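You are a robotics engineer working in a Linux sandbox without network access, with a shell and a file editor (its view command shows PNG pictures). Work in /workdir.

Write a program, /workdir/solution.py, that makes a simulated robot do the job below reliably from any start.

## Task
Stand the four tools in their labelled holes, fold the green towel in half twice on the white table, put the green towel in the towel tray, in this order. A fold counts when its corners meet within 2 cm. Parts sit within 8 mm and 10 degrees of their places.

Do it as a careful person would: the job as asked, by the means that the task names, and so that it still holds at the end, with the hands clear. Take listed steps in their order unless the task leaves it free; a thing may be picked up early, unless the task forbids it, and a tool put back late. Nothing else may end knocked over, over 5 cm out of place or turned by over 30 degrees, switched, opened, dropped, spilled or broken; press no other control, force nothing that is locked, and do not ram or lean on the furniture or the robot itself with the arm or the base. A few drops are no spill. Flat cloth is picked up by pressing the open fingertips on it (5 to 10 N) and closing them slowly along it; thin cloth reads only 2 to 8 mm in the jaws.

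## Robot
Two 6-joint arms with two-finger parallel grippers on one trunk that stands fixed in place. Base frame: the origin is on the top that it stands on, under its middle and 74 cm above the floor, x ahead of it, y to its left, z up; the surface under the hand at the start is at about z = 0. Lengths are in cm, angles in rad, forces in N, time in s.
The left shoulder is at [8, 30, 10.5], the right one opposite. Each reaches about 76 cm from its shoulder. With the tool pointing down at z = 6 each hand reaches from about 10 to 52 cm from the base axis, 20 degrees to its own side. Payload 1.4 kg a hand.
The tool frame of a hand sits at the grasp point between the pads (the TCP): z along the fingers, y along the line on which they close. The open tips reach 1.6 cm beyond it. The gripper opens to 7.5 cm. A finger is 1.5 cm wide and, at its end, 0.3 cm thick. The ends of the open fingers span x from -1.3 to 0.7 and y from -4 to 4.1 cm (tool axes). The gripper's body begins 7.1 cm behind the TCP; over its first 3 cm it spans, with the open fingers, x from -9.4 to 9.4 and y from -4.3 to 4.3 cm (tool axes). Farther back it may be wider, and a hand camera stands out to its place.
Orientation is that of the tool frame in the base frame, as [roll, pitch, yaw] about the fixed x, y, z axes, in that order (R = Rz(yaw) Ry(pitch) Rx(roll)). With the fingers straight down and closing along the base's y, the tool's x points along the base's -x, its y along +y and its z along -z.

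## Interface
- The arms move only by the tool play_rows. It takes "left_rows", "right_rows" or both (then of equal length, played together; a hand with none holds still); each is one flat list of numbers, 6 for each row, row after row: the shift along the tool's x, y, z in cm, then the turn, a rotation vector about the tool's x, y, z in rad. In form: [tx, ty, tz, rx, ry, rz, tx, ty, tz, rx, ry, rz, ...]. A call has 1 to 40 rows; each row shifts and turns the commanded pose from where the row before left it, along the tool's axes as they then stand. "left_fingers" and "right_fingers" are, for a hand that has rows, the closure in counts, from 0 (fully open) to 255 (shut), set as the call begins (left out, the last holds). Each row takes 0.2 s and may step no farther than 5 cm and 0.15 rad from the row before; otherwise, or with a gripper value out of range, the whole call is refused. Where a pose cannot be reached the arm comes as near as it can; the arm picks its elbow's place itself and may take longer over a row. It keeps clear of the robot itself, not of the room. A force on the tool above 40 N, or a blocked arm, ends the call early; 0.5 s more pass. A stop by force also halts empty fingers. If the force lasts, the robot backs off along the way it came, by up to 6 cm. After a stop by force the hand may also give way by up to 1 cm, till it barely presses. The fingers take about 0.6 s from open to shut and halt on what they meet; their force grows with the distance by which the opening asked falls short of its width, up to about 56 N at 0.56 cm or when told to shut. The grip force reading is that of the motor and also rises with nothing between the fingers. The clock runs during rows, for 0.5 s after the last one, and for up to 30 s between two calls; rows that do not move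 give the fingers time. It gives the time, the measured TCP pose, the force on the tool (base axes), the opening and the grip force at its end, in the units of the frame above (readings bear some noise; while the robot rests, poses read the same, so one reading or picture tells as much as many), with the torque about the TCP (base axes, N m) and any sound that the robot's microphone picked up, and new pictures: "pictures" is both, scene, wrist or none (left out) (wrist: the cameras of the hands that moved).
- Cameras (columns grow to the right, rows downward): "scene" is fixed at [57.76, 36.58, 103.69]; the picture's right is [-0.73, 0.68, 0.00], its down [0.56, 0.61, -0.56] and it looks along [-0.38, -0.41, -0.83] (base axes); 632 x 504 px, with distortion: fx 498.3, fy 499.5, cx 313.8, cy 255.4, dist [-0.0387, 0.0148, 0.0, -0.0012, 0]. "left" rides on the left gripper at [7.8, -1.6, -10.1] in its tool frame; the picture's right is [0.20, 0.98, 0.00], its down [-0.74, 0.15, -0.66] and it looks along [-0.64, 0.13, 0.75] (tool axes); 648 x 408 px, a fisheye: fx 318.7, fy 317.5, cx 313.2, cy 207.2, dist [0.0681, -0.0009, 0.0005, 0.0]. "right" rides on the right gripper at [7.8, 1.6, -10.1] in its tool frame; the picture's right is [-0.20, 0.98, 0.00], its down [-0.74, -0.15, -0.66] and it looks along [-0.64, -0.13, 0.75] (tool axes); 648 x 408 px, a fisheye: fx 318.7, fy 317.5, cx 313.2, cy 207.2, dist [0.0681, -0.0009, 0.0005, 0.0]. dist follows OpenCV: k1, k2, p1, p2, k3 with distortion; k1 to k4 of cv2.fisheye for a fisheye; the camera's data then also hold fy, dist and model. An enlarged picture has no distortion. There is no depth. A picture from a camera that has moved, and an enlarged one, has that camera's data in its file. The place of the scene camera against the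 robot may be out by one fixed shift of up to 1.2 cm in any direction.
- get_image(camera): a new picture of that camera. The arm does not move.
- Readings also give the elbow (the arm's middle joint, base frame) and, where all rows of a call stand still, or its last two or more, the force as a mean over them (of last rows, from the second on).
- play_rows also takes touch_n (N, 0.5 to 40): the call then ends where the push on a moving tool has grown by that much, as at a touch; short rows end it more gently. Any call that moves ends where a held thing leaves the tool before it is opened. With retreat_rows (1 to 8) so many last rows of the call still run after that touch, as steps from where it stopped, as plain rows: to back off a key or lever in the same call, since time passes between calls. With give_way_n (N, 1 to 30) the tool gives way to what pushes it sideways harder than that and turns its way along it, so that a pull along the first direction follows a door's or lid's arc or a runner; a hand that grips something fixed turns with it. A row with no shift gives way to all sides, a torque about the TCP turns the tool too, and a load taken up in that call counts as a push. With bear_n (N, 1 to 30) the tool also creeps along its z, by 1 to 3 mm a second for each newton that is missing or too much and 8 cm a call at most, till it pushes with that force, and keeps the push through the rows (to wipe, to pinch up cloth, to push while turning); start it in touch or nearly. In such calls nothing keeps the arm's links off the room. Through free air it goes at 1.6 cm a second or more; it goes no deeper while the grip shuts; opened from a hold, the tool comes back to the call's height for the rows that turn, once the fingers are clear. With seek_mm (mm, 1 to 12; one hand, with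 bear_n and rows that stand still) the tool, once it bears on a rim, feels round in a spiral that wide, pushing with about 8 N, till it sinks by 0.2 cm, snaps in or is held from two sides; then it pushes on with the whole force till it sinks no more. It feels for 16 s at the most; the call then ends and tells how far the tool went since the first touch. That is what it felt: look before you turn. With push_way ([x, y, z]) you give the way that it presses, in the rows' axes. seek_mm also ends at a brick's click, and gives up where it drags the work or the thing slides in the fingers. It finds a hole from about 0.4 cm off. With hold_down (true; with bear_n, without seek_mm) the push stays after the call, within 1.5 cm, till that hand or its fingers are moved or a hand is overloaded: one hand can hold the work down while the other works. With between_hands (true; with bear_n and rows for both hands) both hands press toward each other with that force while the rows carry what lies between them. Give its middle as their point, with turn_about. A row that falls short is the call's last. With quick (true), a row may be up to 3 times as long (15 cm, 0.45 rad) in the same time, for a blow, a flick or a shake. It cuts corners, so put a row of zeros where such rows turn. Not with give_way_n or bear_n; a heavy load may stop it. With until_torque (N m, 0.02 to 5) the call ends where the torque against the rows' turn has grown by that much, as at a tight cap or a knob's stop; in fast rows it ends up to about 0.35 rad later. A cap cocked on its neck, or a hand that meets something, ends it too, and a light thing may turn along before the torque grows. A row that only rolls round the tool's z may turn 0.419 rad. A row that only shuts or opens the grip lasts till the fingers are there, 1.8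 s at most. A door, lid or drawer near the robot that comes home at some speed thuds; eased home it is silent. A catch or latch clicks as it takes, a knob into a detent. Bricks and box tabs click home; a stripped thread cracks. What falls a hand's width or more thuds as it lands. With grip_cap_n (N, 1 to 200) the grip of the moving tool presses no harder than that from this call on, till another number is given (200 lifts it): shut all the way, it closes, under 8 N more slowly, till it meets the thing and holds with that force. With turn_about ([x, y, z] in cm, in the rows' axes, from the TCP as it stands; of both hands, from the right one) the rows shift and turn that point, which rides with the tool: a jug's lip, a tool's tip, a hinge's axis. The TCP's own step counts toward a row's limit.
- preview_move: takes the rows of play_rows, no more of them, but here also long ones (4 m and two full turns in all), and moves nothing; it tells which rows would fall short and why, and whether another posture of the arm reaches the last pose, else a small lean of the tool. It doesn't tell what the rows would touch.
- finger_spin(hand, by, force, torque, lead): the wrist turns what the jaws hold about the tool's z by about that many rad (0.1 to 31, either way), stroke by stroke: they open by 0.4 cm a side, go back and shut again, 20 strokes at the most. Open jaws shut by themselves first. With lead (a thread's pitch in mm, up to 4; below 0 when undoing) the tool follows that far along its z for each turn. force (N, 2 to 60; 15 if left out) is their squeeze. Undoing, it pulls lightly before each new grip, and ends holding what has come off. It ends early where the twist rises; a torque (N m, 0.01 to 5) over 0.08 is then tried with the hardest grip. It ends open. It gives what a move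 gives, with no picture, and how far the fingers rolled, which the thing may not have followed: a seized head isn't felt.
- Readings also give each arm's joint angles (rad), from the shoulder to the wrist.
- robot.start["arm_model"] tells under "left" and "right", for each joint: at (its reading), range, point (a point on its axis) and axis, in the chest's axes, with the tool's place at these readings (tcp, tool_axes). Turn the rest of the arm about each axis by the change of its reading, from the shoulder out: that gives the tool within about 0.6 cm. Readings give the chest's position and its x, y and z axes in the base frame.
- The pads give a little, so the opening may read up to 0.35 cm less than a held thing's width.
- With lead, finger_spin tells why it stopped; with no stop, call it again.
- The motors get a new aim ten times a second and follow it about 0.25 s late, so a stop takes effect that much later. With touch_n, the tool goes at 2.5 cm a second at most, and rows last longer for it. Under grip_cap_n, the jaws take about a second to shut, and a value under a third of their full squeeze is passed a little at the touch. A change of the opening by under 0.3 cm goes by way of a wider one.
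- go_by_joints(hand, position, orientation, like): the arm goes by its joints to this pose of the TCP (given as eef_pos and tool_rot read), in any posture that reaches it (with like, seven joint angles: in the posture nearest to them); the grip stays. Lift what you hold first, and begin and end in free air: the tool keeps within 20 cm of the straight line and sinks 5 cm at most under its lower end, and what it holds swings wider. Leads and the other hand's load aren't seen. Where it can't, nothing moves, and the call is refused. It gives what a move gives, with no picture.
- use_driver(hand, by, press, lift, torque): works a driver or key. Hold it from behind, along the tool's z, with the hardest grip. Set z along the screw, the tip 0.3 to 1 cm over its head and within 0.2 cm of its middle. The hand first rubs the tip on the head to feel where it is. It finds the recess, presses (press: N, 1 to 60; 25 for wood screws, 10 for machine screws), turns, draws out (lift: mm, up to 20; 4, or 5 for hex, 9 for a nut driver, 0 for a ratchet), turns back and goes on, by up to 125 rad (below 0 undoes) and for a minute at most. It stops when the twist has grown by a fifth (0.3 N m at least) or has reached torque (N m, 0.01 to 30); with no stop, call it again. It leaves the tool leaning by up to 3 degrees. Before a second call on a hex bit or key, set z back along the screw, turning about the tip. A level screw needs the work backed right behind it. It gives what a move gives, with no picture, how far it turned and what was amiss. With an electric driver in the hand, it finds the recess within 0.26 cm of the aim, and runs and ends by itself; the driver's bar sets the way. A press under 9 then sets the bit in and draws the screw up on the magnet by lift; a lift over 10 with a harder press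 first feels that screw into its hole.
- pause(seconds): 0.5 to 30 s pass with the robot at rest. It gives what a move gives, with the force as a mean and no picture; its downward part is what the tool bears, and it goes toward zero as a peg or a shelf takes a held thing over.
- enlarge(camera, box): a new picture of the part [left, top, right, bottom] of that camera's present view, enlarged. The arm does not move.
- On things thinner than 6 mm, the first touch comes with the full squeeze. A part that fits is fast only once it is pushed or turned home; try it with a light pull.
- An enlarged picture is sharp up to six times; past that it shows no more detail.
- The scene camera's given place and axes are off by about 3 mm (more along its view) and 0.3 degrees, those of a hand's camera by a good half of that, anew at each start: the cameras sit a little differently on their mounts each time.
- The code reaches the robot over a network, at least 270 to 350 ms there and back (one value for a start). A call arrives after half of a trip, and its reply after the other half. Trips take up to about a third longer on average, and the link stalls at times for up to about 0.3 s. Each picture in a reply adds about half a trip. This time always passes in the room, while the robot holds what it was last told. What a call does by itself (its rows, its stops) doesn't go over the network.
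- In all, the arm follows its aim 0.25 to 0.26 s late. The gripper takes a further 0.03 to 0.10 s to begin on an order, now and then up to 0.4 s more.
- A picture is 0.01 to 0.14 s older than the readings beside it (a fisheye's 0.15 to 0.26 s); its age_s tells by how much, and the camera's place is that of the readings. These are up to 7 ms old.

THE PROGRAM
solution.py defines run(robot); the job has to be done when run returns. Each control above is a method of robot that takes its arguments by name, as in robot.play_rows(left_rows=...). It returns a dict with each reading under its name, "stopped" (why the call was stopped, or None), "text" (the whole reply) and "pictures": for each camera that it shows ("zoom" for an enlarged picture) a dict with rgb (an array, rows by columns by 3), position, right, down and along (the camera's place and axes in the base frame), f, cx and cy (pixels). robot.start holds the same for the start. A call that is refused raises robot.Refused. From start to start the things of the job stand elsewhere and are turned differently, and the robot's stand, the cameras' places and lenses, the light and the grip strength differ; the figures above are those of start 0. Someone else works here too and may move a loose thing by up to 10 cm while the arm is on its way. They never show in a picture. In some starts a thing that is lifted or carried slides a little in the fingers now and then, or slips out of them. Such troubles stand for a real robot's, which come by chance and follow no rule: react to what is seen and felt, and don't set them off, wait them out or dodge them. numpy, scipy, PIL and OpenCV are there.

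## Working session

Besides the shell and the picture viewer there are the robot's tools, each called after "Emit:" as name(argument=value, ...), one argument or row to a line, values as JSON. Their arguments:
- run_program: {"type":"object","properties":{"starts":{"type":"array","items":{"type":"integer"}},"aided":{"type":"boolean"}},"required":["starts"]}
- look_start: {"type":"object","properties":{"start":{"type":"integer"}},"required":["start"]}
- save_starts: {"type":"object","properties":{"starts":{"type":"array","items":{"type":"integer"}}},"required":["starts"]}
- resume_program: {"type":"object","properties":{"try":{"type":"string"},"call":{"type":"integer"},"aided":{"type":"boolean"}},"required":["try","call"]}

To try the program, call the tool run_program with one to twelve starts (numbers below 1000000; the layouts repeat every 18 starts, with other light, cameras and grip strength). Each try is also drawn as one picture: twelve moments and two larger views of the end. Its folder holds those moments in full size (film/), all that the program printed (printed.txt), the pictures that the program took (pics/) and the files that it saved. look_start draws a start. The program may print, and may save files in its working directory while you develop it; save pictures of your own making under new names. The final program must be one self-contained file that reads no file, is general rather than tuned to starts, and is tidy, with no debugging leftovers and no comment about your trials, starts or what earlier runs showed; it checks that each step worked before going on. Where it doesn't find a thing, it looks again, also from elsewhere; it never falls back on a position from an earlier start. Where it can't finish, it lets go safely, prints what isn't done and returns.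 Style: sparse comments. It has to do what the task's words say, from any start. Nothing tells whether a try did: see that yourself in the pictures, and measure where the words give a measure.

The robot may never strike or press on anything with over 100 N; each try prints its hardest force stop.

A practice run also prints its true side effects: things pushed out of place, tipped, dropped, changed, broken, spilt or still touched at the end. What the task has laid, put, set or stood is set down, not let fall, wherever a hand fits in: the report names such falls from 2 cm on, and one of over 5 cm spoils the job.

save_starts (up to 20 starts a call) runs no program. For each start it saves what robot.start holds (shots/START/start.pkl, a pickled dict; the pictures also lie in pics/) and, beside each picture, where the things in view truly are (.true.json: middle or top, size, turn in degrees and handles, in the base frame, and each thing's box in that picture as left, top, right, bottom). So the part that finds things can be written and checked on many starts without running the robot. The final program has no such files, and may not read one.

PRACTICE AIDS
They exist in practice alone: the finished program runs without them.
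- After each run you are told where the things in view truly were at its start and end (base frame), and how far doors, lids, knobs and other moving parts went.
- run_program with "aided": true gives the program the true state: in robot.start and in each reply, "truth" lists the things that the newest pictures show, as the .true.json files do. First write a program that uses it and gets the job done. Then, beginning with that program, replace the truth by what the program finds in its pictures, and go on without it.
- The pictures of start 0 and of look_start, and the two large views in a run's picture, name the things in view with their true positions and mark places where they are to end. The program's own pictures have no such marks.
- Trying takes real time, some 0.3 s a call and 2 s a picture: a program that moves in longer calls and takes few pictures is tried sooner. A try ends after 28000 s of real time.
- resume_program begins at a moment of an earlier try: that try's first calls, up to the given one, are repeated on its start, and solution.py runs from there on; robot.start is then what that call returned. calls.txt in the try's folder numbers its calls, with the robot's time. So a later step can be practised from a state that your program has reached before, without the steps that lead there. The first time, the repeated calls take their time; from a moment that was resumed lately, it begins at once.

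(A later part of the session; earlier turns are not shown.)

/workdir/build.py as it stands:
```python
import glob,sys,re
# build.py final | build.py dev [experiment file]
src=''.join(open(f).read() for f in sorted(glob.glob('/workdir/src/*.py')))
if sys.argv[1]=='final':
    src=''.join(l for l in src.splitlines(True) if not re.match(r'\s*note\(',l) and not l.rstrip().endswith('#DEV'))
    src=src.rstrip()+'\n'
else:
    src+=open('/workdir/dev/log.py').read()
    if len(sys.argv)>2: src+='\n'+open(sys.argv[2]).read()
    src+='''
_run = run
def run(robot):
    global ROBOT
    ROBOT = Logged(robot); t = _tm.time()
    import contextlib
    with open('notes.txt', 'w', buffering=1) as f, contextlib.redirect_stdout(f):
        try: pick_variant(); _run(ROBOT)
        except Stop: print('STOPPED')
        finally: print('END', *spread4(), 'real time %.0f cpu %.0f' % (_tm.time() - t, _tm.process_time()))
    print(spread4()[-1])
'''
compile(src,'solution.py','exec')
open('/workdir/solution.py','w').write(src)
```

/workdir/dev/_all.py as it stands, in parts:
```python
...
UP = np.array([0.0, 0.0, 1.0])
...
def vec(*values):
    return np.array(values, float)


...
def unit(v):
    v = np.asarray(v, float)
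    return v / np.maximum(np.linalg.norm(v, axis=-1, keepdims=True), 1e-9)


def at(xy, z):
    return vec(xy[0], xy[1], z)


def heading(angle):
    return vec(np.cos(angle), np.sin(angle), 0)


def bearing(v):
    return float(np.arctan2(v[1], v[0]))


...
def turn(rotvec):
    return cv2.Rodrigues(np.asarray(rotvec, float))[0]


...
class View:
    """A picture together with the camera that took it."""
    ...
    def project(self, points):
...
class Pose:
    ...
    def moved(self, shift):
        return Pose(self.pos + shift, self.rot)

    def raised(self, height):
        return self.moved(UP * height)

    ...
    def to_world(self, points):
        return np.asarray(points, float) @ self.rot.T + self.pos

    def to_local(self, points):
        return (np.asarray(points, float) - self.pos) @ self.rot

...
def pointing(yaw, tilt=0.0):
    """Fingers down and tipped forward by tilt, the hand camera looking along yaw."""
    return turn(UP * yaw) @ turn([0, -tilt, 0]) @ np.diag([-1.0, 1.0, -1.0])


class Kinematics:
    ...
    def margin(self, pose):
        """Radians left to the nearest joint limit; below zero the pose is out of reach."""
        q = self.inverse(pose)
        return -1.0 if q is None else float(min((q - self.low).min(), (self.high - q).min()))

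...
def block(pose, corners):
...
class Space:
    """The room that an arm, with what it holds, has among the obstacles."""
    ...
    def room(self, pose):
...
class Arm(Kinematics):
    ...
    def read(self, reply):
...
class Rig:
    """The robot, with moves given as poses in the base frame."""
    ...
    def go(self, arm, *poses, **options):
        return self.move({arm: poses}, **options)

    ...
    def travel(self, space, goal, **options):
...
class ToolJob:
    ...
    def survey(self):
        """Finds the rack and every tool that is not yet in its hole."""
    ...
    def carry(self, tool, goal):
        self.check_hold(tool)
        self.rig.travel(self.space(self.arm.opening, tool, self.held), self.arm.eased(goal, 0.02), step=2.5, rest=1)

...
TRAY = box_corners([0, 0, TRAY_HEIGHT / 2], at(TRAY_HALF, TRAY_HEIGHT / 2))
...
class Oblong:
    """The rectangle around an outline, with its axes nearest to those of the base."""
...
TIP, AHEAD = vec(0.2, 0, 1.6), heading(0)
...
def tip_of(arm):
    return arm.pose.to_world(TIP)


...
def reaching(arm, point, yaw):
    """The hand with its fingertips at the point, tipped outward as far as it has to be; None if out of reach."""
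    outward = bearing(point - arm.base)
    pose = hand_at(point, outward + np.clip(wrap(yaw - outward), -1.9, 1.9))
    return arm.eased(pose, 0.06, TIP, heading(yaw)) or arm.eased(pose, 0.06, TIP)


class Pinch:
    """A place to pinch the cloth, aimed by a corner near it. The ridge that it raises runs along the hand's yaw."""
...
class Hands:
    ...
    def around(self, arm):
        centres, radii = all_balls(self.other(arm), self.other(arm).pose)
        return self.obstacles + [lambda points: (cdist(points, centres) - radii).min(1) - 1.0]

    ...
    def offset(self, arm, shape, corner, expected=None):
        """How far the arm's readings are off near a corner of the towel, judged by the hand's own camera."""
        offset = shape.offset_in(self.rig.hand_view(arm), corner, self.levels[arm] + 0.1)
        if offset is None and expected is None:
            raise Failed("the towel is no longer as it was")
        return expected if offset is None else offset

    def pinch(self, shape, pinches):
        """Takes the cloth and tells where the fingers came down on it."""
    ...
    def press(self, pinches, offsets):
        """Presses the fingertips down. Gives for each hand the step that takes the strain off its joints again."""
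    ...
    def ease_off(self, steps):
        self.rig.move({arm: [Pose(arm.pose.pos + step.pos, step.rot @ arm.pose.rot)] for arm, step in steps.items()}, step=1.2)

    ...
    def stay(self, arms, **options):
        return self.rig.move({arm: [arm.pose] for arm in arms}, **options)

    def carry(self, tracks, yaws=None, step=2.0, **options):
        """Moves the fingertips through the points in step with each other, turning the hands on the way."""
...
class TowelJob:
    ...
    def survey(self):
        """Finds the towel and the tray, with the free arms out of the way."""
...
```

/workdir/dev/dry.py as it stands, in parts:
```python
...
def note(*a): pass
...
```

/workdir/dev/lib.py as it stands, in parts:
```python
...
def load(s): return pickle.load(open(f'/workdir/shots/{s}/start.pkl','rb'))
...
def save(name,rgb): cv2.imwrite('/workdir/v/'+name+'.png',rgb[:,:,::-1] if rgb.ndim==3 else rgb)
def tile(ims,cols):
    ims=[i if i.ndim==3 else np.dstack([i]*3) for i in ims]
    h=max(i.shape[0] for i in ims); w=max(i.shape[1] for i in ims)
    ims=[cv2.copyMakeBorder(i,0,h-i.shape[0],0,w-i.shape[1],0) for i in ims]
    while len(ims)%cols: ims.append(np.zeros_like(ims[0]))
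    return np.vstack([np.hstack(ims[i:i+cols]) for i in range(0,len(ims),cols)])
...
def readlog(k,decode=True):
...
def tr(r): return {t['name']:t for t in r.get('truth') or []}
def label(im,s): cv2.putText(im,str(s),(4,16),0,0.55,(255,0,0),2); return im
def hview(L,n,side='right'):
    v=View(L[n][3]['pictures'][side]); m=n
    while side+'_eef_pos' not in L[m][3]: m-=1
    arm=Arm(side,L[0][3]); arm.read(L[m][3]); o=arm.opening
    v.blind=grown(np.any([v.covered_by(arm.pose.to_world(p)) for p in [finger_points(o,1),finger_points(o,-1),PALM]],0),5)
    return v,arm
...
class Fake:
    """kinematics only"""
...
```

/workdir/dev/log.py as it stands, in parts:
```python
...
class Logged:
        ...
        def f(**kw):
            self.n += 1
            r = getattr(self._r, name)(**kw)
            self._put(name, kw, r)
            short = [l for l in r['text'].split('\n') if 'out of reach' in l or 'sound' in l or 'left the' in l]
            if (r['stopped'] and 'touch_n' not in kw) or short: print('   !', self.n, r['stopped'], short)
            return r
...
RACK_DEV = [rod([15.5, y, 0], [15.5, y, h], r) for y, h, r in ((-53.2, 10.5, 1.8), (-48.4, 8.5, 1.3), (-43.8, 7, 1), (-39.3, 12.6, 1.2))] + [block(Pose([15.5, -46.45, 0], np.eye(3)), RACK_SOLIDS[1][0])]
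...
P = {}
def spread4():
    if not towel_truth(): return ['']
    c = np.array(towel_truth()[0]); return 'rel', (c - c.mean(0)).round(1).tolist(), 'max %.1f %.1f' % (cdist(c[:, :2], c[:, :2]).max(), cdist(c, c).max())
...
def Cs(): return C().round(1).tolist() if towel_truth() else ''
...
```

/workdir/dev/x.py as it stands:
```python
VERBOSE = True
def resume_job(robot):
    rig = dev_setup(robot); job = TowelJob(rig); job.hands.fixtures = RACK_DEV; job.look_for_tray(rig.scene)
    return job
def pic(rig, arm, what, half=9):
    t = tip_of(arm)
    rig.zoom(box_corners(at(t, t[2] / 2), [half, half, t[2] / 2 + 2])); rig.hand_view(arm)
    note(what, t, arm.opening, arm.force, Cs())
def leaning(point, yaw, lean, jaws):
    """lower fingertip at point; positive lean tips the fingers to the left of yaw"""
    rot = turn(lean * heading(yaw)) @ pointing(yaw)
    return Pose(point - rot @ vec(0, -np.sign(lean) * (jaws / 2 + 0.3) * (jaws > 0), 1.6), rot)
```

View /workdir/v/m.png

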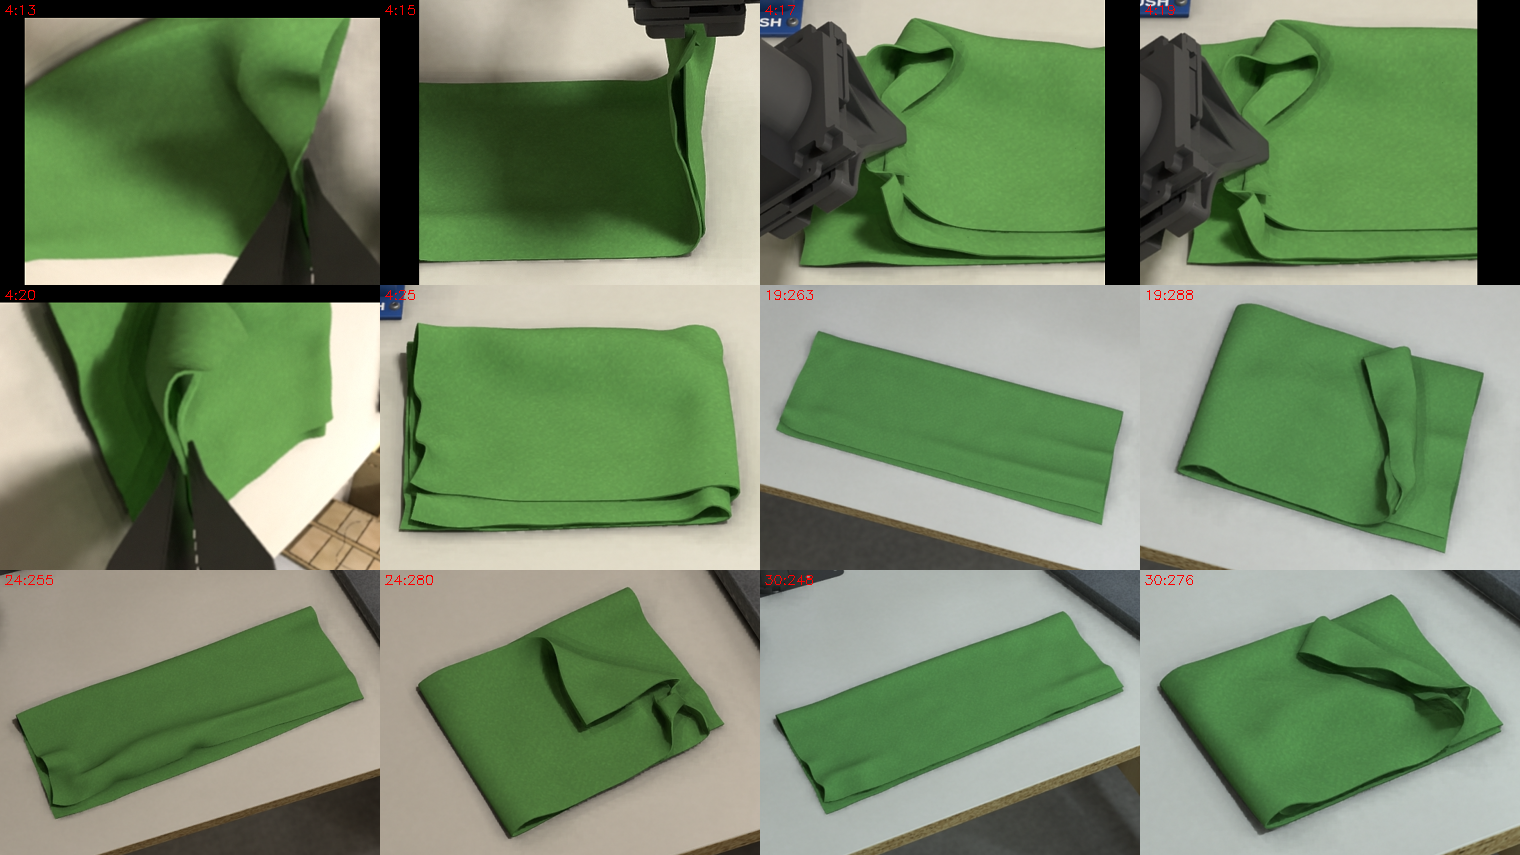

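```bash
cd /workdir && cat > /tmp/k.py <<'EOF'
exec(open('/workdir/dev/lib.py').read()); exec(open('/workdir/dev/log.py').read())
d=load(11); rig=Rig(Fake(d)); L,R=rig.arms
tray=block(Pose([27.2,22,0],turn(UP*np.radians(96))),TRAY)
def side(point,psi,tau,plate,jaws):
    rot=turn(tau*np.cross(heading(psi),UP))@pointing(psi+plate*np.pi/2)
    return Pose(point-rot@vec(0,-np.sign(rot[2,1])*(jaws/2+0.3),1.6),rot)
for name,pt,plate,jaws,sg in (('entry',vec(28,2,0),1,2.6,1),('in',vec(36,1,0),1,2.6,1),('entry-6',vec(28,-4,0),1,2.6,1),('land',vec(36,-30,.5),-1,1,-1),('out',vec(29,-31,1),-1,1,-1),('out+8',vec(29,-23,1),-1,1,-1)):
    print(name)
    for tau in (.7,.85,1.0):
        print('  ',tau,[(psi,round(R.margin(p:=side(pt,sg*psi,tau,plate,jaws)),2),round(Space(R,RACK_DEV+[tray],jaws).room(p),1)) for psi in (-.5,-.35,-.2,0,.2)])
EOF
python3 /tmp/k.py
```

```text
entry
   0.7 [(-0.5, 0.37, 0.4), (-0.35, 0.54, 0.4), (-0.2, 0.72, 0.4), (0, 0.87, 0.8), (0.2, 0.94, 1.0)]
   0.85 [(-0.5, 0.3, -0.3), (-0.35, 0.52, -0.3), (-0.2, 0.69, -0.0), (0, 0.72, -0.0), (0.2, 0.79, 0.2)]
   1.0 [(-0.5, 0.19, -0.8), (-0.35, 0.47, -0.8), (-0.2, 0.54, -0.8), (0, 0.57, -0.7), (0.2, 0.65, -0.6)]
in
   0.7 [(-0.5, 0.46, 1.0), (-0.35, 0.64, 1.0), (-0.2, 0.8, 1.0), (0, 0.94, 1.2), (0.2, 1.03, 1.4)]
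   0.85 [(-0.5, 0.46, 0.2), (-0.35, 0.69, 0.2), (-0.2, 0.72, 0.2), (0, 0.8, 0.3), (0.2, 0.91, 0.5)]
   1.0 [(-0.5, 0.43, -0.7), (-0.35, 0.54, -0.6), (-0.2, 0.57, -0.6), (0, 0.66, -0.5), (0.2, 0.79, 0.0)]
entry-6
   0.7 [(-0.5, 0.56, 2.2), (-0.35, 0.72, 2.3), (-0.2, 0.85, 2.5), (0, 0.89, 2.9), (0.2, 0.8, 2.9)]
   0.85 [(-0.5, 0.51, 1.4), (-0.35, 0.69, 1.6), (-0.2, 0.69, 2.0), (0, 0.73, 2.2), (0.2, 0.7, 2.2)]
   1.0 [(-0.5, 0.43, 0.5), (-0.35, 0.54, 0.8), (-0.2, 0.54, 1.4), (0, 0.58, 1.5), (0.2, 0.6, 1.5)]
land
   0.7 [(-0.5, 0.54, 3.4), (-0.35, 0.45, 3.4), (-0.2, 0.38, 3.4), (0, 0.31, 3.4), (0.2, 0.28, 3.4)]
   0.85 [(-0.5, 0.43, 2.7), (-0.35, 0.33, 2.7), (-0.2, 0.24, 2.6), (0, 0.16, 2.7), (0.2, 0.12, 2.7)]
   1.0 [(-0.5, 0.32, 1.4), (-0.35, 0.21, -0.0), (-0.2, 0.11, 0.0), (0, 0.02, 1.6), (0.2, -0.03, -9.0)]
out
   0.7 [(-0.5, 0.39, 1.6), (-0.35, 0.31, 0.4), (-0.2, 0.24, -0.2), (0, 0.17, 0.4), (0.2, 0.13, 2.0)]
   0.85 [(-0.5, 0.31, -0.4), (-0.35, 0.2, -2.1), (-0.2, 0.12, -2.7), (0, 0.03, -1.0), (0.2, -0.01, -9.0)]
   1.0 [(-0.5, 0.23, -1.3), (-0.35, 0.11, -3.6), (-0.2, -0.0, -9.0), (0, -0.1, -9.0), (0.2, -0.14, -9.0)]
out+8
   0.7 [(-0.5, 0.24, 3.9), (-0.35, 0.19, 3.9), (-0.2, 0.15, 3.9), (0, 0.14, 3.9), (0.2, -0.0, -9.0)]
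   0.85 [(-0.5, 0.11, 2.4), (-0.35, 0.05, 3.2), (-0.2, 0.01, 1.1), (0, 0.0, -0.4), (0.2, -0.04, -9.0)]
   1.0 [(-0.5, -0.02, -9.0), (-0.35, -0.09, -9.0), (-0.2, -0.13, -9.0), (0, -0.13, -9.0), (0.2, -0.08, -9.0)]
```

```bash
cd /workdir && cat >> dev/x.py <<'EOF'
def side_pose(point, psi, tau, plate, jaws):
    rot = turn(tau * np.cross(heading(psi), UP)) @ pointing(psi + plate * np.pi / 2)
    return Pose(point - rot @ vec(0, -np.sign(rot[2, 1]) * (jaws / 2 + 0.3) * (jaws > 0), 1.6), rot)
def drag(job, arm, p, yaw, shift, jaws=7.4):
    H, rig = job.hands, job.rig
    pin = Pinch(p, yaw, jaws, p); H.yaws[arm] = pin.yaw; H.leans[arm] = 0
    rig.travel(Space(arm, H.around(arm)), reaching(arm, p + 5 * UP, yaw), jaws=jaws, rest=1)
    eased = H.press({arm: pin}, {arm: 0.0})
    rig.go(arm, arm.pose.moved(shift), step=0.6, bear_n=5)
    H.ease_off(eased); H.carry({arm: [tip_of(arm) + 5 * UP]}); note('dragged', Cs())
EOF
cat dev/x.py > dev/e27.py; cat >> dev/e27.py <<'EOF'
def run(robot):
    job = resume_job(robot); rig, H = job.rig, job.hands; L, R = rig.arms
    drag(job, R, vec(36, -31, 0), -1.57, vec(0, -7, 0))
    shape = job.survey(); strip = Oblong(shape)
    end = shape.end(strip.pose.pos, strip.leftward)  # spine corner, x toward robot, y into the strip
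    out, way = -end.rot[:, 0], end.rot[:, 1]; psi = bearing(out) - 0.45; d = heading(psi)
    note('end', end.pos, out, way)
    p = end.to_world([0, 2.0, 0]); jaws = 2.6; H.yaws[R] = psi
    aim = side_pose(p, psi, 1.0, 1, jaws)
    rig.travel(Space(R, H.around(R), jaws), aim.moved(3 * UP - 3 * d), jaws=jaws, rest=1)
    off = H.offset(R, shape, end.to_world([-1, 1, 0]), np.zeros(3)); aim = aim.moved(off)
    rig.go(R, aim.moved(1.2 * UP - 2 * d), step=1.0)
    down = dict(bear_n=3, push_way=np.round(-UP @ aim.rot, 4).tolist())
    H.stay([R], rest=7, **down); pic(rig, R, 'down')
    for s in (4 * d, 2.5 * d + 2.5 * out):
        rig.go(R, R.pose.moved(s), step=0.5, **down); pic(rig, R, 'in')
    H.stay([R], jaws=0, grip_cap_n=7, rest=6); H.stay([R], jaws=0, grip_cap_n=200); pic(rig, R, 'shut')
    a = at(tip_of(R), 0); s = end.to_local(a - off)[1]; b = a + (39.6 - 2 * s) * way; note('s', s); r0 = R.pose.rot
    def pose(u, h, flip):
        # roll about the finger, heading and tilt mirrored
        rot = turn(UP * 0.9 * flip) @ r0 @ turn([0, 0, np.pi * flip * sg])
        rot = turn(-0.2 * flip * unit(np.cross(rot[:, 2], UP))) @ rot
        return Pose(a + u * (b - a) + h * UP - rot @ TIP, rot)
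    sg = 1
    if pose(.5, 13, .5).rot[2, 0] > 0: sg = -1
    path = [pose(.05, 3, .08), pose(.25, 9.5, .3), pose(.5, 13.5, .5), pose(.75, 9.5, .7), pose(.92, 4.5, .92), pose(1, 1.8, 1)]
    note([(round(R.margin(q), 2), round(Space(R, H.obstacles, .4).room(q), 1)) for q in path])
    rig.go(R, *path[:2], step=1.5); pic(rig, R, 'up', 12)
    rig.go(R, path[2], step=1.5); pic(rig, R, 'top', 12)
    rig.go(R, *path[3:5], step=1.5); pic(rig, R, 'over', 12)
    rig.go(R, path[5], step=.7); pic(rig, R, 'low', 12)
    H.stay([R], jaws=1.5, rest=2)
    rig.go(R, R.pose.moved(5 * way - 4 * R.pose.rot[:, 2]), step=.7); pic(rig, R, 'out', 12)
    note(*spread4())
    job.survey()
EOF
python3 build.py dev dev/e27.py
```

```text
(no output)
```

Emit:
resume_program(
  try="050_start29",
  call=196,
  aided=true,
)

```text
start 29: the program ran to its end; ended at 492 s after 50 calls; force stops 0; side effects: none; picture: runs/052_start29/film.png
truly, at the start (base frame, cm): plate cleaner bottle middle [26.9, -33.2, 5.8], turned 92.0 degrees; bed glue tube middle [44.4, -32.7, 4.6], turned 79.0 degrees; nozzle needle tube middle [27.9, -41.3, 3.7], turned 116.0 degrees; nozzle brush middle [40.1, -43.4, 1.0], turned -89.0 degrees; green towel middle [26.6, -9.2, 1.6], its own corners [[21.3, -13.7, 0.1], [30.3, -19.5, 1.0], [28.5, 3.7, 0.1], [23.9, 1.1, 0.1]], 24% lying open; white table top [15.5, -14.0, 0.0], turned -90.0 degrees; tray top [27.2, 22.0, 0.4], turned 96.0 degrees; towel tray middle [27.2, 22.0, 1.3], turned 96.0 degrees; red motor plug middle [35.3, 43.8, 0.6], turned -180.0 degrees; blue motor plug middle [40.0, 48.8, 0.6], turned -180.0 degrees; green motor plug middle [25.9, 44.8, 0.6], turned -180.0 degrees; yellow motor plug middle [30.6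, 49.8, 0.6], turned -180.0 degrees
truly, at the end (base frame, cm): plate cleaner bottle middle [15.6, -53.4, 6.2], turned 32.0 degrees; bed glue tube middle [15.6, -48.3, 5.0], turned 18.0 degrees; nozzle needle tube middle [15.6, -43.8, 4.1], turned 76.0 degrees; nozzle brush middle [15.6, -39.4, 6.9], turned -17.0 degrees; green towel middle [39.0, -27.3, 0.7], its own corners [[43.2, -41.0, 0.1], [42.6, -41.0, 0.1], [45.9, -23.7, 0.3], [38.2, -23.6, 0.3]], 31% lying open; white table top [15.5, -14.0, 0.0], turned -90.0 degrees; tray top [33.0, 20.3, 0.4], turned 105.0 degrees; towel tray middle [33.0, 20.3, 1.3], turned 105.0 degrees; green motor plug middle [25.9, 44.8, 0.6], turned -180.0 degrees; red motor plug middle [35.3, 43.8, 0.6], turned -180.0 degrees; yellow motor plug middle [30.6, 49.8, 0.6], turned -180.0 degrees; blue motor plug middle [40.0, 48.8, 0.6], turned -180.0 degrees; wiring chart middle [-3.4, 66.0, 13.3], turned 90.0 degrees
max 18.1 18.1
```

```bash
cd /workdir; cat runs/052_start29/notes.txt | cut -c1-220
```

```text
VARIANT {}
[3 412s] scene shift [ 0.41  0.36 -0.1 ] [True, True]
[11 432s] dragged [[44.0, -39.7, 0.1], [43.4, -39.9, 0.1], [45.4, -0.2, 0.1], [45.2, -0.4, 0.3]]
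[15 440s] end [31.11  0.62  0.  ] [ 1.   -0.06 -0.  ] [-0.06 -1.    0.  ]
[17 447s] match [0.  1.6] 0.954
[21 452s] down [29.92  0.65  2.66] 2.56 [-1.13 -1.47  2.81] [[44.0, -39.7, 0.1], [43.4, -39.9, 0.1], [45.4, -0.2, 0.1], [45.2, -0.4, 0.3]]
[24 455s] in [33.54 -0.6   2.1 ] 2.58 [-2.   4.4  3.9] [[44.0, -39.7, 0.1], [43.4, -39.9, 0.1], [45.6, -0.4, 0.1], [45.4, -0.6, 0.3]]
[27 459s] in [38.32 -1.76  1.97] 2.58 [-1.5  2.   5. ] [[43.5, -40.1, 0.1], [42.9, -40.2, 0.1], [49.8, -3.1, 0.1], [49.6, -3.3, 0.3]]
[31 465s] shut [38.35 -2.67  1.29] 0.19 [-0.33 -0.72  0.95] [[43.5, -40.1, 0.1], [42.9, -40.2, 0.1], [49.8, -3.1, 0.1], [49.6, -3.3, 0.3]]
[31 465s] s 4.434
[31 465s] [(0.53, 4.1), (0.7, 7.9), (0.8, 7.3), (0.54, 6.3), (0.46, 5.7), (0.48, 3.7)]
[34 468s] up [ 37.84 -10.4    8.88] 0.19 [ 0.4  0.3 -1.3] [[43.5, -40.2, 0.1], [42.8, -40.3, 0.1], [50.2, -4.1, 2.3], [47.4, -11.8, 2.0]]
[37 472s] top [ 37.4  -17.94  13.43] 0.18 [0.1 1.2 0.1] [[43.5, -40.2, 0.1], [42.8, -40.3, 0.1], [43.9, -20.9, 0.8], [38.7, -20.5, 3.3]]
[40 476s] over [ 36.76 -30.76   4.62] 0.18 [ 1.1 -1.3  1.8] [[43.4, -40.2, 0.1], [42.8, -40.3, 0.1], [45.7, -21.8, 0.4], [38.4, -22.3, 0.3]]
[43 479s] low [ 36.29 -33.07   2.01] 0.18 [-1.4  2.6  1.4] [[43.2, -41.0, 0.1], [42.6, -41.1, 0.1], [45.9, -23.8, 0.3], [38.2, -23.7, 0.4]]
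[47 485s] out [ 33.16 -39.56   4.19] 1.5 [-0.4  0.8  0.5] [[43.2, -41.0, 0.1], [42.6, -41.0, 0.1], [45.9, -23.7, 0.3], [38.2, -23.6, 0.3]]
[47 485s] rel [[0.7, -8.7, -0.1], [0.1, -8.7, -0.1], [3.4, 8.6, 0.1], [-4.3, 8.7, 0.1]] max 18.1 18.1
END rel [[0.7, -8.7, -0.1], [0.1, -8.7, -0.1], [3.4, 8.6, 0.1], [-4.3, 8.7, 0.1]] max 18.1 18.1 real time 127 cpu 6
```

```bash
cd /workdir && python3 dev/lm.py 4 380 full 52_29 20 21 23 24 26 27 30 31; python3 - <<'EOF'
exec(open('dev/lib.py').read())
L=readlog(52,False); print([(e[0],tr(e[3])['tray']['top'][:2]) for e in L[12:26] if 'tray' in tr(e[3])])
a=Arm('right',L[0][3])
for e in L[16:30]:
    if 'right_eef_pos' in e[3]: a.read(e[3]); print(e[0],tip_of(a),a.pose.rot[:,2],a.pose.rot[:,0],a.force,a.torque)
EOF
```

```text
[(12, [27.2, 22.0]), (13, [27.2, 22.0]), (14, [27.2, 22.0]), (15, [27.2, 22.0]), (16, [27.2, 22.0]), (17, [27.2, 22.0]), (18, [27.2, 22.0]), (19, [27.2, 22.1]), (20, [27.2, 22.1]), (21, [27.2, 22.1]), (22, [29.5, 21.4]), (23, [29.5, 21.4]), (24, [29.5, 21.4]), (25, [33.0, 20.3])]
16 [28.52 -0.46  4.4 ] [ 0.73 -0.41 -0.55] [-0.49 -0.87  0.  ] [-0.3 -1.6 -0.3] [ 0.03  0.02 -0.01]
18 [29.82  0.59  2.75] [ 0.74 -0.41 -0.53] [-0.49 -0.87 -0.  ] [-1.1  0.   0. ] [-0.01  0.07 -0.02]
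19 [29.92  0.65  2.66] [ 0.74 -0.41 -0.53] [-0.49 -0.87 -0.01] [-1.13 -1.47  2.81] [0.29 0.09 0.1 ]
22 [33.54 -0.6   2.1 ] [ 0.76 -0.39 -0.52] [-0.48 -0.88 -0.04] [-2.   4.4  3.9] [0.41 0.13 0.15]
25 [38.32 -1.76  1.97] [ 0.76 -0.39 -0.52] [-0.48 -0.88 -0.05] [-1.5  2.   5. ] [0.37 0.08 0.09]
28 [38.34 -2.67  1.29] [ 0.75 -0.41 -0.52] [-0.48 -0.87 -0.01] [-0.59 -0.35  1.99] [ 0.    0.   -0.02]
29 [38.35 -2.67  1.29] [ 0.75 -0.41 -0.52] [-0.48 -0.87 -0.01] [-0.33 -0.72  0.95] [ 0.01 -0.05  0.02]
```

View /workdir/v/m.png

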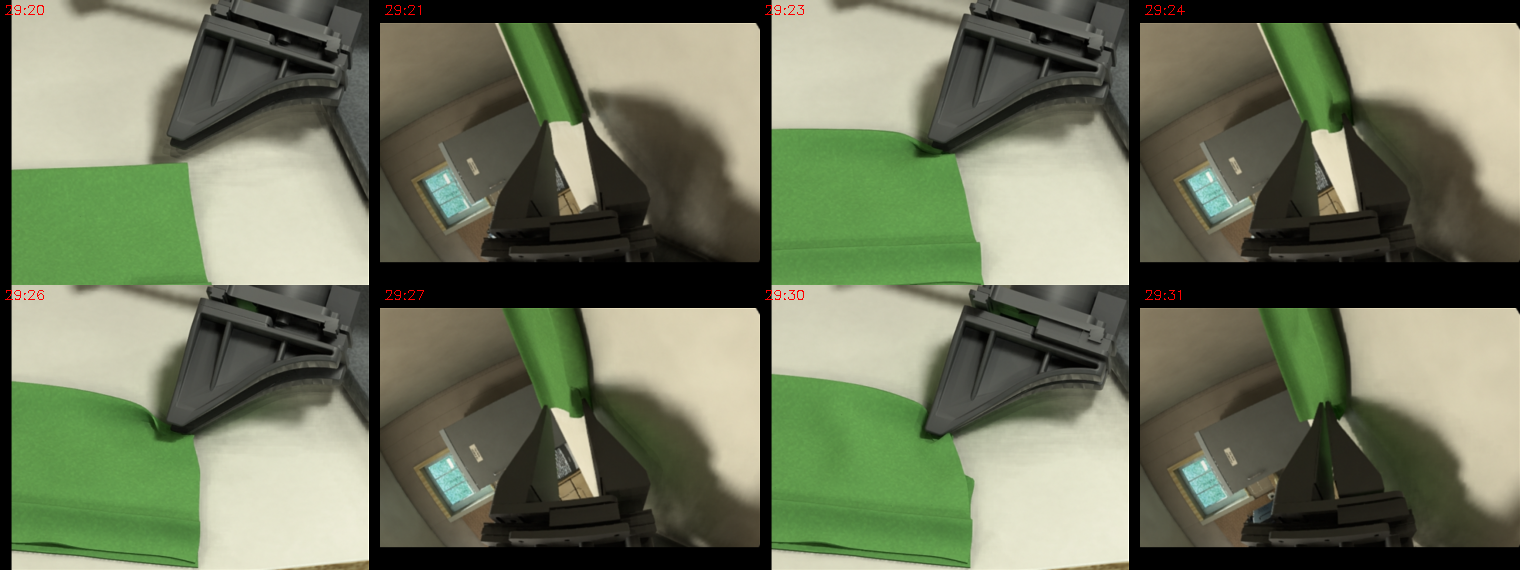

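```bash
cd /workdir && cat >> dev/x.py <<'EOF'
def next_variant():
    import fcntl
    with open('/workdir/dev/queue.txt', 'r+') as f:
        fcntl.flock(f, fcntl.LOCK_EX); lines = f.read().strip().split('\n'); f.seek(0); f.truncate(); f.write('\n'.join(lines[1:]))
    P.update(eval('dict(%s)' % lines[0])); print('VARIANT', P)
EOF
cat dev/x.py > dev/e28.py; cat >> dev/e28.py <<'EOF'
def run(robot):
    next_variant()
    job = resume_job(robot); rig, H = job.rig, job.hands; L, R = rig.arms
    shape = job.survey(); strip = Oblong(shape)
    end = shape.end(strip.pose.pos, strip.leftward); far = shape.end(strip.pose.pos, -strip.leftward)
    out, way = -end.rot[:, 0], end.rot[:, 1]; yaw = bearing(out)
    deep, side = P.get('deep', 3.5), P.get('side', 4.5); jaws = deep + 1.0
    pin = Pinch(end.to_world([side - 14.4, deep - jaws / 2, 0]), yaw, jaws, end.to_world([-13, 1, 0]))
    spot = H.pinch(shape, {R: pin})[R]; pic(rig, R, 'bit')
    a = at(tip_of(R), 0); b = far.to_world([-side, P.get('short', 2.5), 0]) + a - spot; lean = P.get('lean', 0.8)
    def pose(u, h, lean): return R.eased(leaning(a + u * (b - a) + h * UP, yaw, lean, 0), 0.06, TIP)
    path = [pose(.03, 3, 0), pose(.25, 10.5, 0), pose(.5, 15, .1), pose(.75, 10.5, .5), pose(.93, 4, lean), pose(1, 2, lean), pose(1, 1.3, lean)]
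    note([(round(R.margin(q), 2), round(Space(R, H.obstacles, .4).room(q), 1)) for q in path], path[-1].rot.round(2).tolist())
    rig.go(R, *path[:3], step=2); pic(rig, R, 'top', 12)
    rig.go(R, *path[3:5], step=2)
    rig.go(R, *path[5:], step=.7); pic(rig, R, 'low', 12)
    rig.go(R, R.pose.raised(1.0), jaws=3.0, rest=2); pic(rig, R, 'open', 12)
    rig.go(R, R.pose.moved(5 * way + 1 * UP), step=.7)
    rig.go(R, R.eased(R.pose.raised(5)))
    job.survey(); note('laid', Cs(), *spread4())
EOF
printf "deep=3.5,side=4.5\ndeep=2.2,side=4.5\ndeep=2.2,side=9\n" > dev/queue.txt
python3 build.py dev dev/e28.py
```

```text
(no output)
```

Emit:
resume_program(
  try="050_start29",
  call=196,
  aided=true,
)

```text
start 29: the program ran to its end; ended at 462 s after 32 calls; force stops 0; side effects: none; picture: runs/053_start29/film.png
truly, at the start (base frame, cm): plate cleaner bottle middle [26.9, -33.2, 5.8], turned 92.0 degrees; bed glue tube middle [44.4, -32.7, 4.6], turned 79.0 degrees; nozzle needle tube middle [27.9, -41.3, 3.7], turned 116.0 degrees; nozzle brush middle [40.1, -43.4, 1.0], turned -89.0 degrees; green towel middle [26.6, -9.2, 1.6], its own corners [[21.3, -13.7, 0.1], [30.3, -19.5, 1.0], [28.5, 3.7, 0.1], [23.9, 1.1, 0.1]], 24% lying open; white table top [15.5, -14.0, 0.0], turned -90.0 degrees; tray top [27.2, 22.0, 0.4], turned 96.0 degrees; towel tray middle [27.2, 22.0, 1.3], turned 96.0 degrees; red motor plug middle [35.3, 43.8, 0.6], turned -180.0 degrees; blue motor plug middle [40.0, 48.8, 0.6], turned -180.0 degrees; green motor plug middle [25.9, 44.8, 0.6], turned -180.0 degrees; yellow motor plug middle [30.6, 49.8, 0.6], turned -180.0 degrees
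truly, at the end (base frame, cm): plate cleaner bottle middle [15.6, -53.4, 6.2], turned 32.0 degrees; nozzle needle tube middle [15.6, -43.8, 4.1], turned 76.0 degrees; nozzle brush middle [15.6, -39.4, 6.9], turned -17.0 degrees; green towel middle [39.4, -20.9, 0.7], its own corners [[44.5, -32.2, 0.2], [43.4, -32.9, 0.1], [52.2, -14.9, 0.2], [44.1, -32.1, 2.5]], 33% lying open; white table top [15.5, -14.0, 0.0], turned -90.0 degrees; tray top [27.2, 22.0, 0.4], turned 96.0 degrees; towel tray middle [27.2, 22.0, 1.3], turned 96.0 degrees; green motor plug middle [25.9, 44.8, 0.6], turned -180.0 degrees; red motor plug middle [35.3, 43.8, 0.6], turned -180.0 degrees; yellow motor plug middle [30.6, 49.8, 0.6], turned -180.0 degrees; blue motor plug middle [40.0, 48.8, 0.6], turned -180.0 degrees; wiring chart middle [-3.4, 66.0, 13.3], turned 90.0 degrees
max 20.0 20.0
```

Emit:
resume_program(
  try="050_start29",
  call=196,
  aided=true,
)

```text
start 29: the program ran to its end; ended at 462 s after 32 calls; force stops 0; side effects: none; picture: runs/054_start29/film.png
truly, at the start (base frame, cm): plate cleaner bottle middle [26.9, -33.2, 5.8], turned 92.0 degrees; bed glue tube middle [44.4, -32.7, 4.6], turned 79.0 degrees; nozzle needle tube middle [27.9, -41.3, 3.7], turned 116.0 degrees; nozzle brush middle [40.1, -43.4, 1.0], turned -89.0 degrees; green towel middle [26.6, -9.2, 1.6], its own corners [[21.3, -13.7, 0.1], [30.3, -19.5, 1.0], [28.5, 3.7, 0.1], [23.9, 1.1, 0.1]], 24% lying open; white table top [15.5, -14.0, 0.0], turned -90.0 degrees; tray top [27.2, 22.0, 0.4], turned 96.0 degrees; towel tray middle [27.2, 22.0, 1.3], turned 96.0 degrees; red motor plug middle [35.3, 43.8, 0.6], turned -180.0 degrees; blue motor plug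 middle [40.0, 48.8, 0.6], turned -180.0 degrees; green motor plug middle [25.9, 44.8, 0.6], turned -180.0 degrees; yellow motor plug middle [30.6, 49.8, 0.6], turned -180.0 degrees
truly, at the end (base frame, cm): plate cleaner bottle middle [15.6, -53.4, 6.2], turned 32.0 degrees; nozzle needle tube middle [15.6, -43.8, 4.1], turned 76.0 degrees; nozzle brush middle [15.6, -39.4, 6.9], turned -17.0 degrees; green towel middle [39.3, -20.4, 0.7], its own corners [[44.2, -33.1, 0.1], [43.4, -33.2, 0.1], [53.2, -12.6, -0.6], [44.6, -31.4, 0.4]], 36% lying open; white table top [15.5, -14.0, 0.0], turned -90.0 degrees; tray top [27.2, 22.0, 0.4], turned 96.0 degrees; towel tray middle [27.2, 22.0, 1.3], turned 96.0 degrees; green motor plug middle [25.9, 44.8, 0.6], turned -180.0 degrees; red motor plug middle [35.3, 43.8, 0.6], turned -180.0 degrees; yellow motor plug middle [30.6, 49.8, 0.6], turned -180.0 degrees; blue motor plug middle [40.0, 48.8, 0.6], turned -180.0 degrees; wiring chart middle [-3.4, 66.0, 13.3], turned 90.0 degrees
max 22.8 22.8
```

Emit:
resume_program(
  try="050_start29",
  call=196,
  aided=true,
)

```text
start 29: the program ran to its end; ended at 463 s after 34 calls; force stops 0; side effects: none; picture: runs/055_start29/film.png
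truly, at the start (base frame, cm): plate cleaner bottle middle [26.9, -33.2, 5.8], turned 92.0 degrees; bed glue tube middle [44.4, -32.7, 4.6], turned 79.0 degrees; nozzle needle tube middle [27.9, -41.3, 3.7], turned 116.0 degrees; nozzle brush middle [40.1, -43.4, 1.0], turned -89.0 degrees; green towel middle [26.6, -9.2, 1.6], its own corners [[21.3, -13.7, 0.1], [30.3, -19.5, 1.0], [28.5, 3.7, 0.1], [23.9, 1.1, 0.1]], 24% lying open; white table top [15.5, -14.0, 0.0], turned -90.0 degrees; tray top [27.2, 22.0, 0.4], turned 96.0 degrees; towel tray middle [27.2, 22.0, 1.3], turned 96.0 degrees; red motor plug middle [35.3, 43.8, 0.6], turned -180.0 degrees; blue motor plug middle [40.0, 48.8, 0.6], turned -180.0 degrees; green motor plug middle [25.9, 44.8, 0.6], turned -180.0 degrees; yellow motor plug middle [30.6, 49.8, 0.6], turned -180.0 degrees
truly, at the end (base frame, cm): nozzle needle tube middle [15.6, -43.8, 4.1], turned 76.0 degrees; nozzle brush middle [15.6, -39.4, 6.9], turned -17.0 degrees; green towel middle [37.0, -22.8, 0.6], its own corners [[44.0, -33.8, 0.3], [43.2, -33.8, 0.2], [42.6, -30.9, 1.2], [43.1, -30.5, 0.5]], 28% lying open; white table top [15.5, -14.0, 0.0], turned -90.0 degrees; tray top [27.2, 22.0, 0.4], turned 96.0 degrees; towel tray middle [27.2, 22.0, 1.3], turned 96.0 degrees; green motor plug middle [25.9, 44.8, 0.6], turned -180.0 degrees; red motor plug middle [35.3, 43.8, 0.6], turned -180.0 degrees; yellow motor plug middle [30.6, 49.8, 0.6], turned -180.0 degrees; blue motor plug middle [40.0, 48.8, 0.6], turned -180.0 degrees; wiring chart middle [-3.4, 66.0, 13.3], turned 90.0 degrees
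max 3.4 3.4
```

```bash
cd /workdir; cat runs/05[345]_start29/notes.txt | grep -v "match\|scene\|END\|{}" | cut -c1-220
```

```text
VARIANT {'deep': 3.5, 'side': 4.5}
[14 438s] shut [('right', 2.14, ([0.21, 0.52]), (0.574), (0.017))]
[16 441s] gripped [0.25] [[44.6, -31.4, 0.1], [43.6, -32.2, 0.3], [43.8, 6.7, 0.1], [43.5, 5.6, 0.7]]
[18 441s] bit [40.32  5.99  1.14] 0.25 [-4.3 -5.7 -1.8] [[44.6, -31.4, 0.1], [43.6, -32.2, 0.3], [43.9, 6.8, 0.1], [43.6, 5.6, 0.8]]
[18 441s] [(0.1, 6.9), (0.13, 7.4), (0.08, 6.9), (0.24, 5.8), (0.27, 4.1), (0.25, 3.5), (0.27, 3.4)] [[-1.0, 0.02, 0.02], [0.03, 0.7, 0.72], [0.0, 0.72, -0.7]]
[21 446s] top [ 40.19 -12.15  14.74] 0.25 [3.8 1.9 1.4] [[44.6, -31.4, 0.1], [43.6, -32.2, 0.3], [49.1, -4.9, 0.1], [42.6, -11.4, 14.6]]
[25 452s] low [ 39.72 -30.6    1.71] 0.25 [ 0.7 -0.3  0.1] [[44.4, -32.2, 0.1], [43.4, -32.8, 0.3], [52.2, -14.9, 0.2], [42.7, -29.2, 2.9]]
[28 455s] open [ 39.65 -30.55   2.34] 2.94 [-0.6   0.11 -0.99] [[44.4, -32.2, 0.1], [43.4, -32.9, 0.3], [52.2, -14.9, 0.2], [44.4, -31.2, 2.7]]
[32 460s] laid [[44.5, -32.2, 0.2], [43.4, -32.9, 0.1], [52.2, -14.9, 0.2], [44.1, -32.1, 2.5]] rel [[-1.6, -4.2, -0.6], [-2.7, -4.9, -0.6], [6.1, 13.1, -0.6], [-2.0, -4.1, 1.8]] max 20.0 20.0
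VARIANT {'deep': 2.2, 'side': 4.5}
[14 438s] shut [('right', 1.45, ([0.22, 0.24]), (0.596), (-0.017))]
[16 441s] gripped [0.16] [[44.1, -32.8, 0.1], [43.5, -33.2, 0.1], [45.0, 6.4, 0.1], [45.4, 5.0, 2.9]]
[18 441s] bit [40.4   6.55  1.41] 0.16 [-4.5 -5.9 -2. ] [[44.1, -32.8, 0.1], [43.5, -33.2, 0.1], [45.0, 6.4, 0.1], [45.4, 5.0, 2.9]]
[18 441s] [(0.16, 6.4), (0.11, 7.4), (0.07, 6.9), (0.25, 5.8), (0.27, 4.2), (0.25, 3.6), (0.28, 3.4)] [[-1.0, 0.02, 0.02], [0.03, 0.7, 0.72], [0.0, 0.72, -0.7]]
[21 446s] top [ 40.13 -11.9   14.54] 0.16 [4.  1.6 1.9] [[44.1, -32.8, 0.1], [43.5, -33.1, 0.1], [48.8, -0.8, 0.1], [44.9, -13.0, 15.4]]
[25 452s] low [ 39.85 -30.44   1.75] 0.16 [-0.6  0.1  0.7] [[44.0, -33.0, 0.2], [43.4, -33.2, 0.2], [53.2, -12.6, -0.5], [45.2, -31.0, 2.6]]
[28 454s] open [ 39.7  -30.46   2.35] 2.95 [-0.11  0.13 -0.77] [[44.2, -33.1, 0.1], [43.4, -33.2, 0.1], [53.2, -12.6, -0.5], [44.5, -31.5, 0.4]]
[32 459s] laid [[44.2, -33.1, 0.1], [43.4, -33.2, 0.1], [53.2, -12.6, -0.6], [44.6, -31.4, 0.4]] rel [[-2.1, -5.5, 0.1], [-3.0, -5.6, 0.1], [6.9, 15.0, -0.6], [-1.8, -3.8, 0.4]] max 22.8 22.8
VARIANT {'deep': 2.2, 'side': 9}
[16 440s] shut [('right', 1.61, ([ 0.69, -0.27]), (0.399), (-0.017))]
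[18 443s] gripped [0.22] [[43.9, -33.6, 0.1], [43.3, -33.9, 0.1], [44.3, 5.8, 0.6], [44.5, 5.5, 0.6]]
[20 443s] bit [35.5   6.03  1.85] 0.22 [-3.  -2.7 -0.6] [[43.8, -33.6, 0.1], [43.2, -33.8, 0.1], [44.4, 5.8, 0.8], [44.7, 5.6, 0.8]]
[20 443s] [(0.09, 6.3), (0.08, 7.5), (0.07, 7.0), (0.31, 6.2), (0.33, 4.7), (0.32, 4.1), (0.34, 3.4)] [[-1.0, 0.02, 0.02], [0.03, 0.7, 0.72], [0.0, 0.72, -0.7]]
[23 447s] top [ 35.01 -11.99  14.22] 0.22 [1.9 0.9 1.5] [[43.8, -33.6, 0.1], [43.2, -33.8, 0.1], [37.3, -7.1, 10.7], [38.1, -7.4, 10.3]]
[27 454s] low [ 34.31 -30.64   1.45] 0.22 [-1.1  1.1  1.3] [[44.0, -33.8, 0.3], [43.2, -33.8, 0.2], [42.6, -30.8, 1.0], [43.1, -30.5, 0.5]]
[30 456s] open [ 34.21 -30.62   1.99] 3.01 [-0.69  0.68 -1.39] [[44.0, -33.8, 0.3], [43.2, -33.8, 0.2], [42.6, -30.9, 1.2], [43.1, -30.5, 0.5]]
[34 461s] laid [[44.0, -33.8, 0.3], [43.2, -33.8, 0.2], [42.6, -30.9, 1.2], [43.1, -30.5, 0.5]] rel [[0.8, -1.5, -0.3], [-0.0, -1.5, -0.4], [-0.6, 1.4, 0.6], [-0.1, 1.8, -0.1]] max 3.4 3.4
```

```bash
cd /workdir && python3 dev/lm.py 4 380 55_29 19 22 23 26 29 34 53_29 17 18
```

```text
(no output)
```

View /workdir/v/m.png

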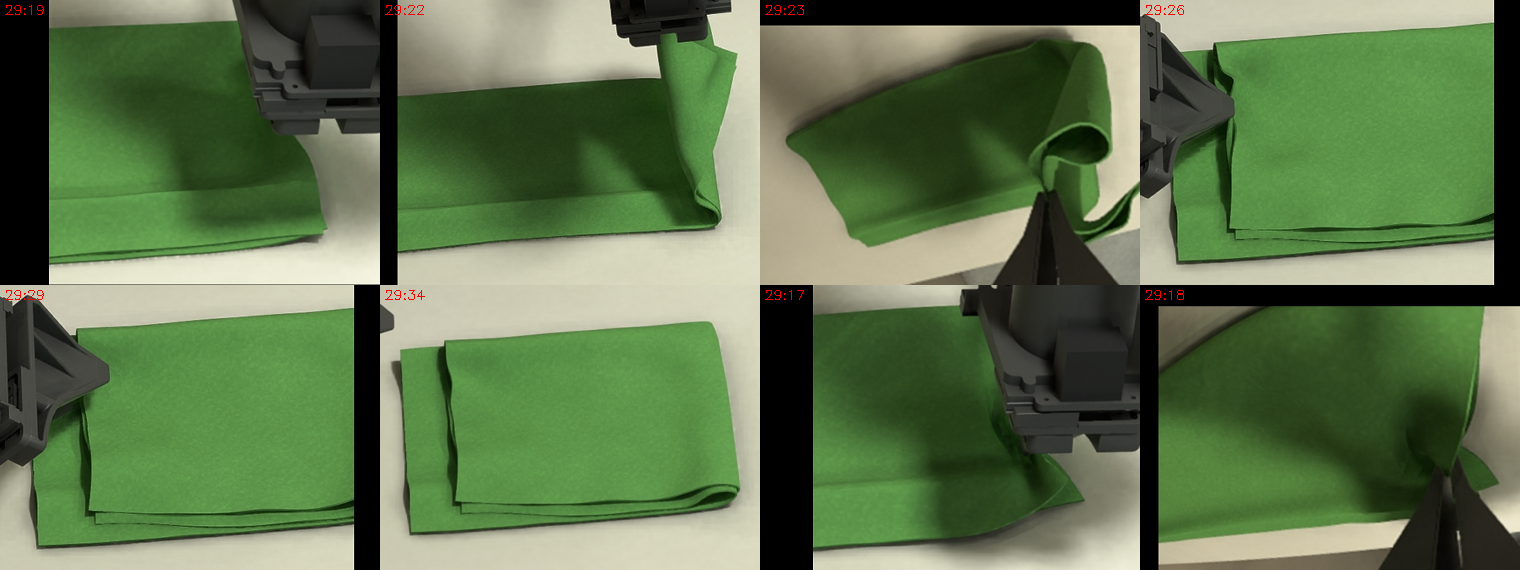

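```bash
cd /workdir && python3 - <<'EOF'
exec(open('dev/lib.py').read())
L=readlog(55); ims=[]
for n in (14,15,20,23,27,30):
    if not L[n][3]['pictures']: continue
    v,a=hview(L,n); c=v.project(tip_of(a)).astype(int); im=v.rgb[max(c[1]-70,0):c[1]+50,c[0]-80:c[0]+80]
    ims.append(label(cv2.resize(np.clip((im/255.)**.6*290,0,255).astype(np.uint8),None,fx=3,fy=3,interpolation=cv2.INTER_CUBIC),n))
v=View(L[26][3]['pictures']['zoom']); c=v.project(vec(35,-31,1)).astype(int); print(c,v.size); im=v.rgb[c[1]-120:c[1]+120,c[0]-160:c[0]+160]; ims.append(cv2.resize(im,(480,360)))
save('m',tile(ims,3))
EOF
```

```text
[318 263] [632. 504.]
```

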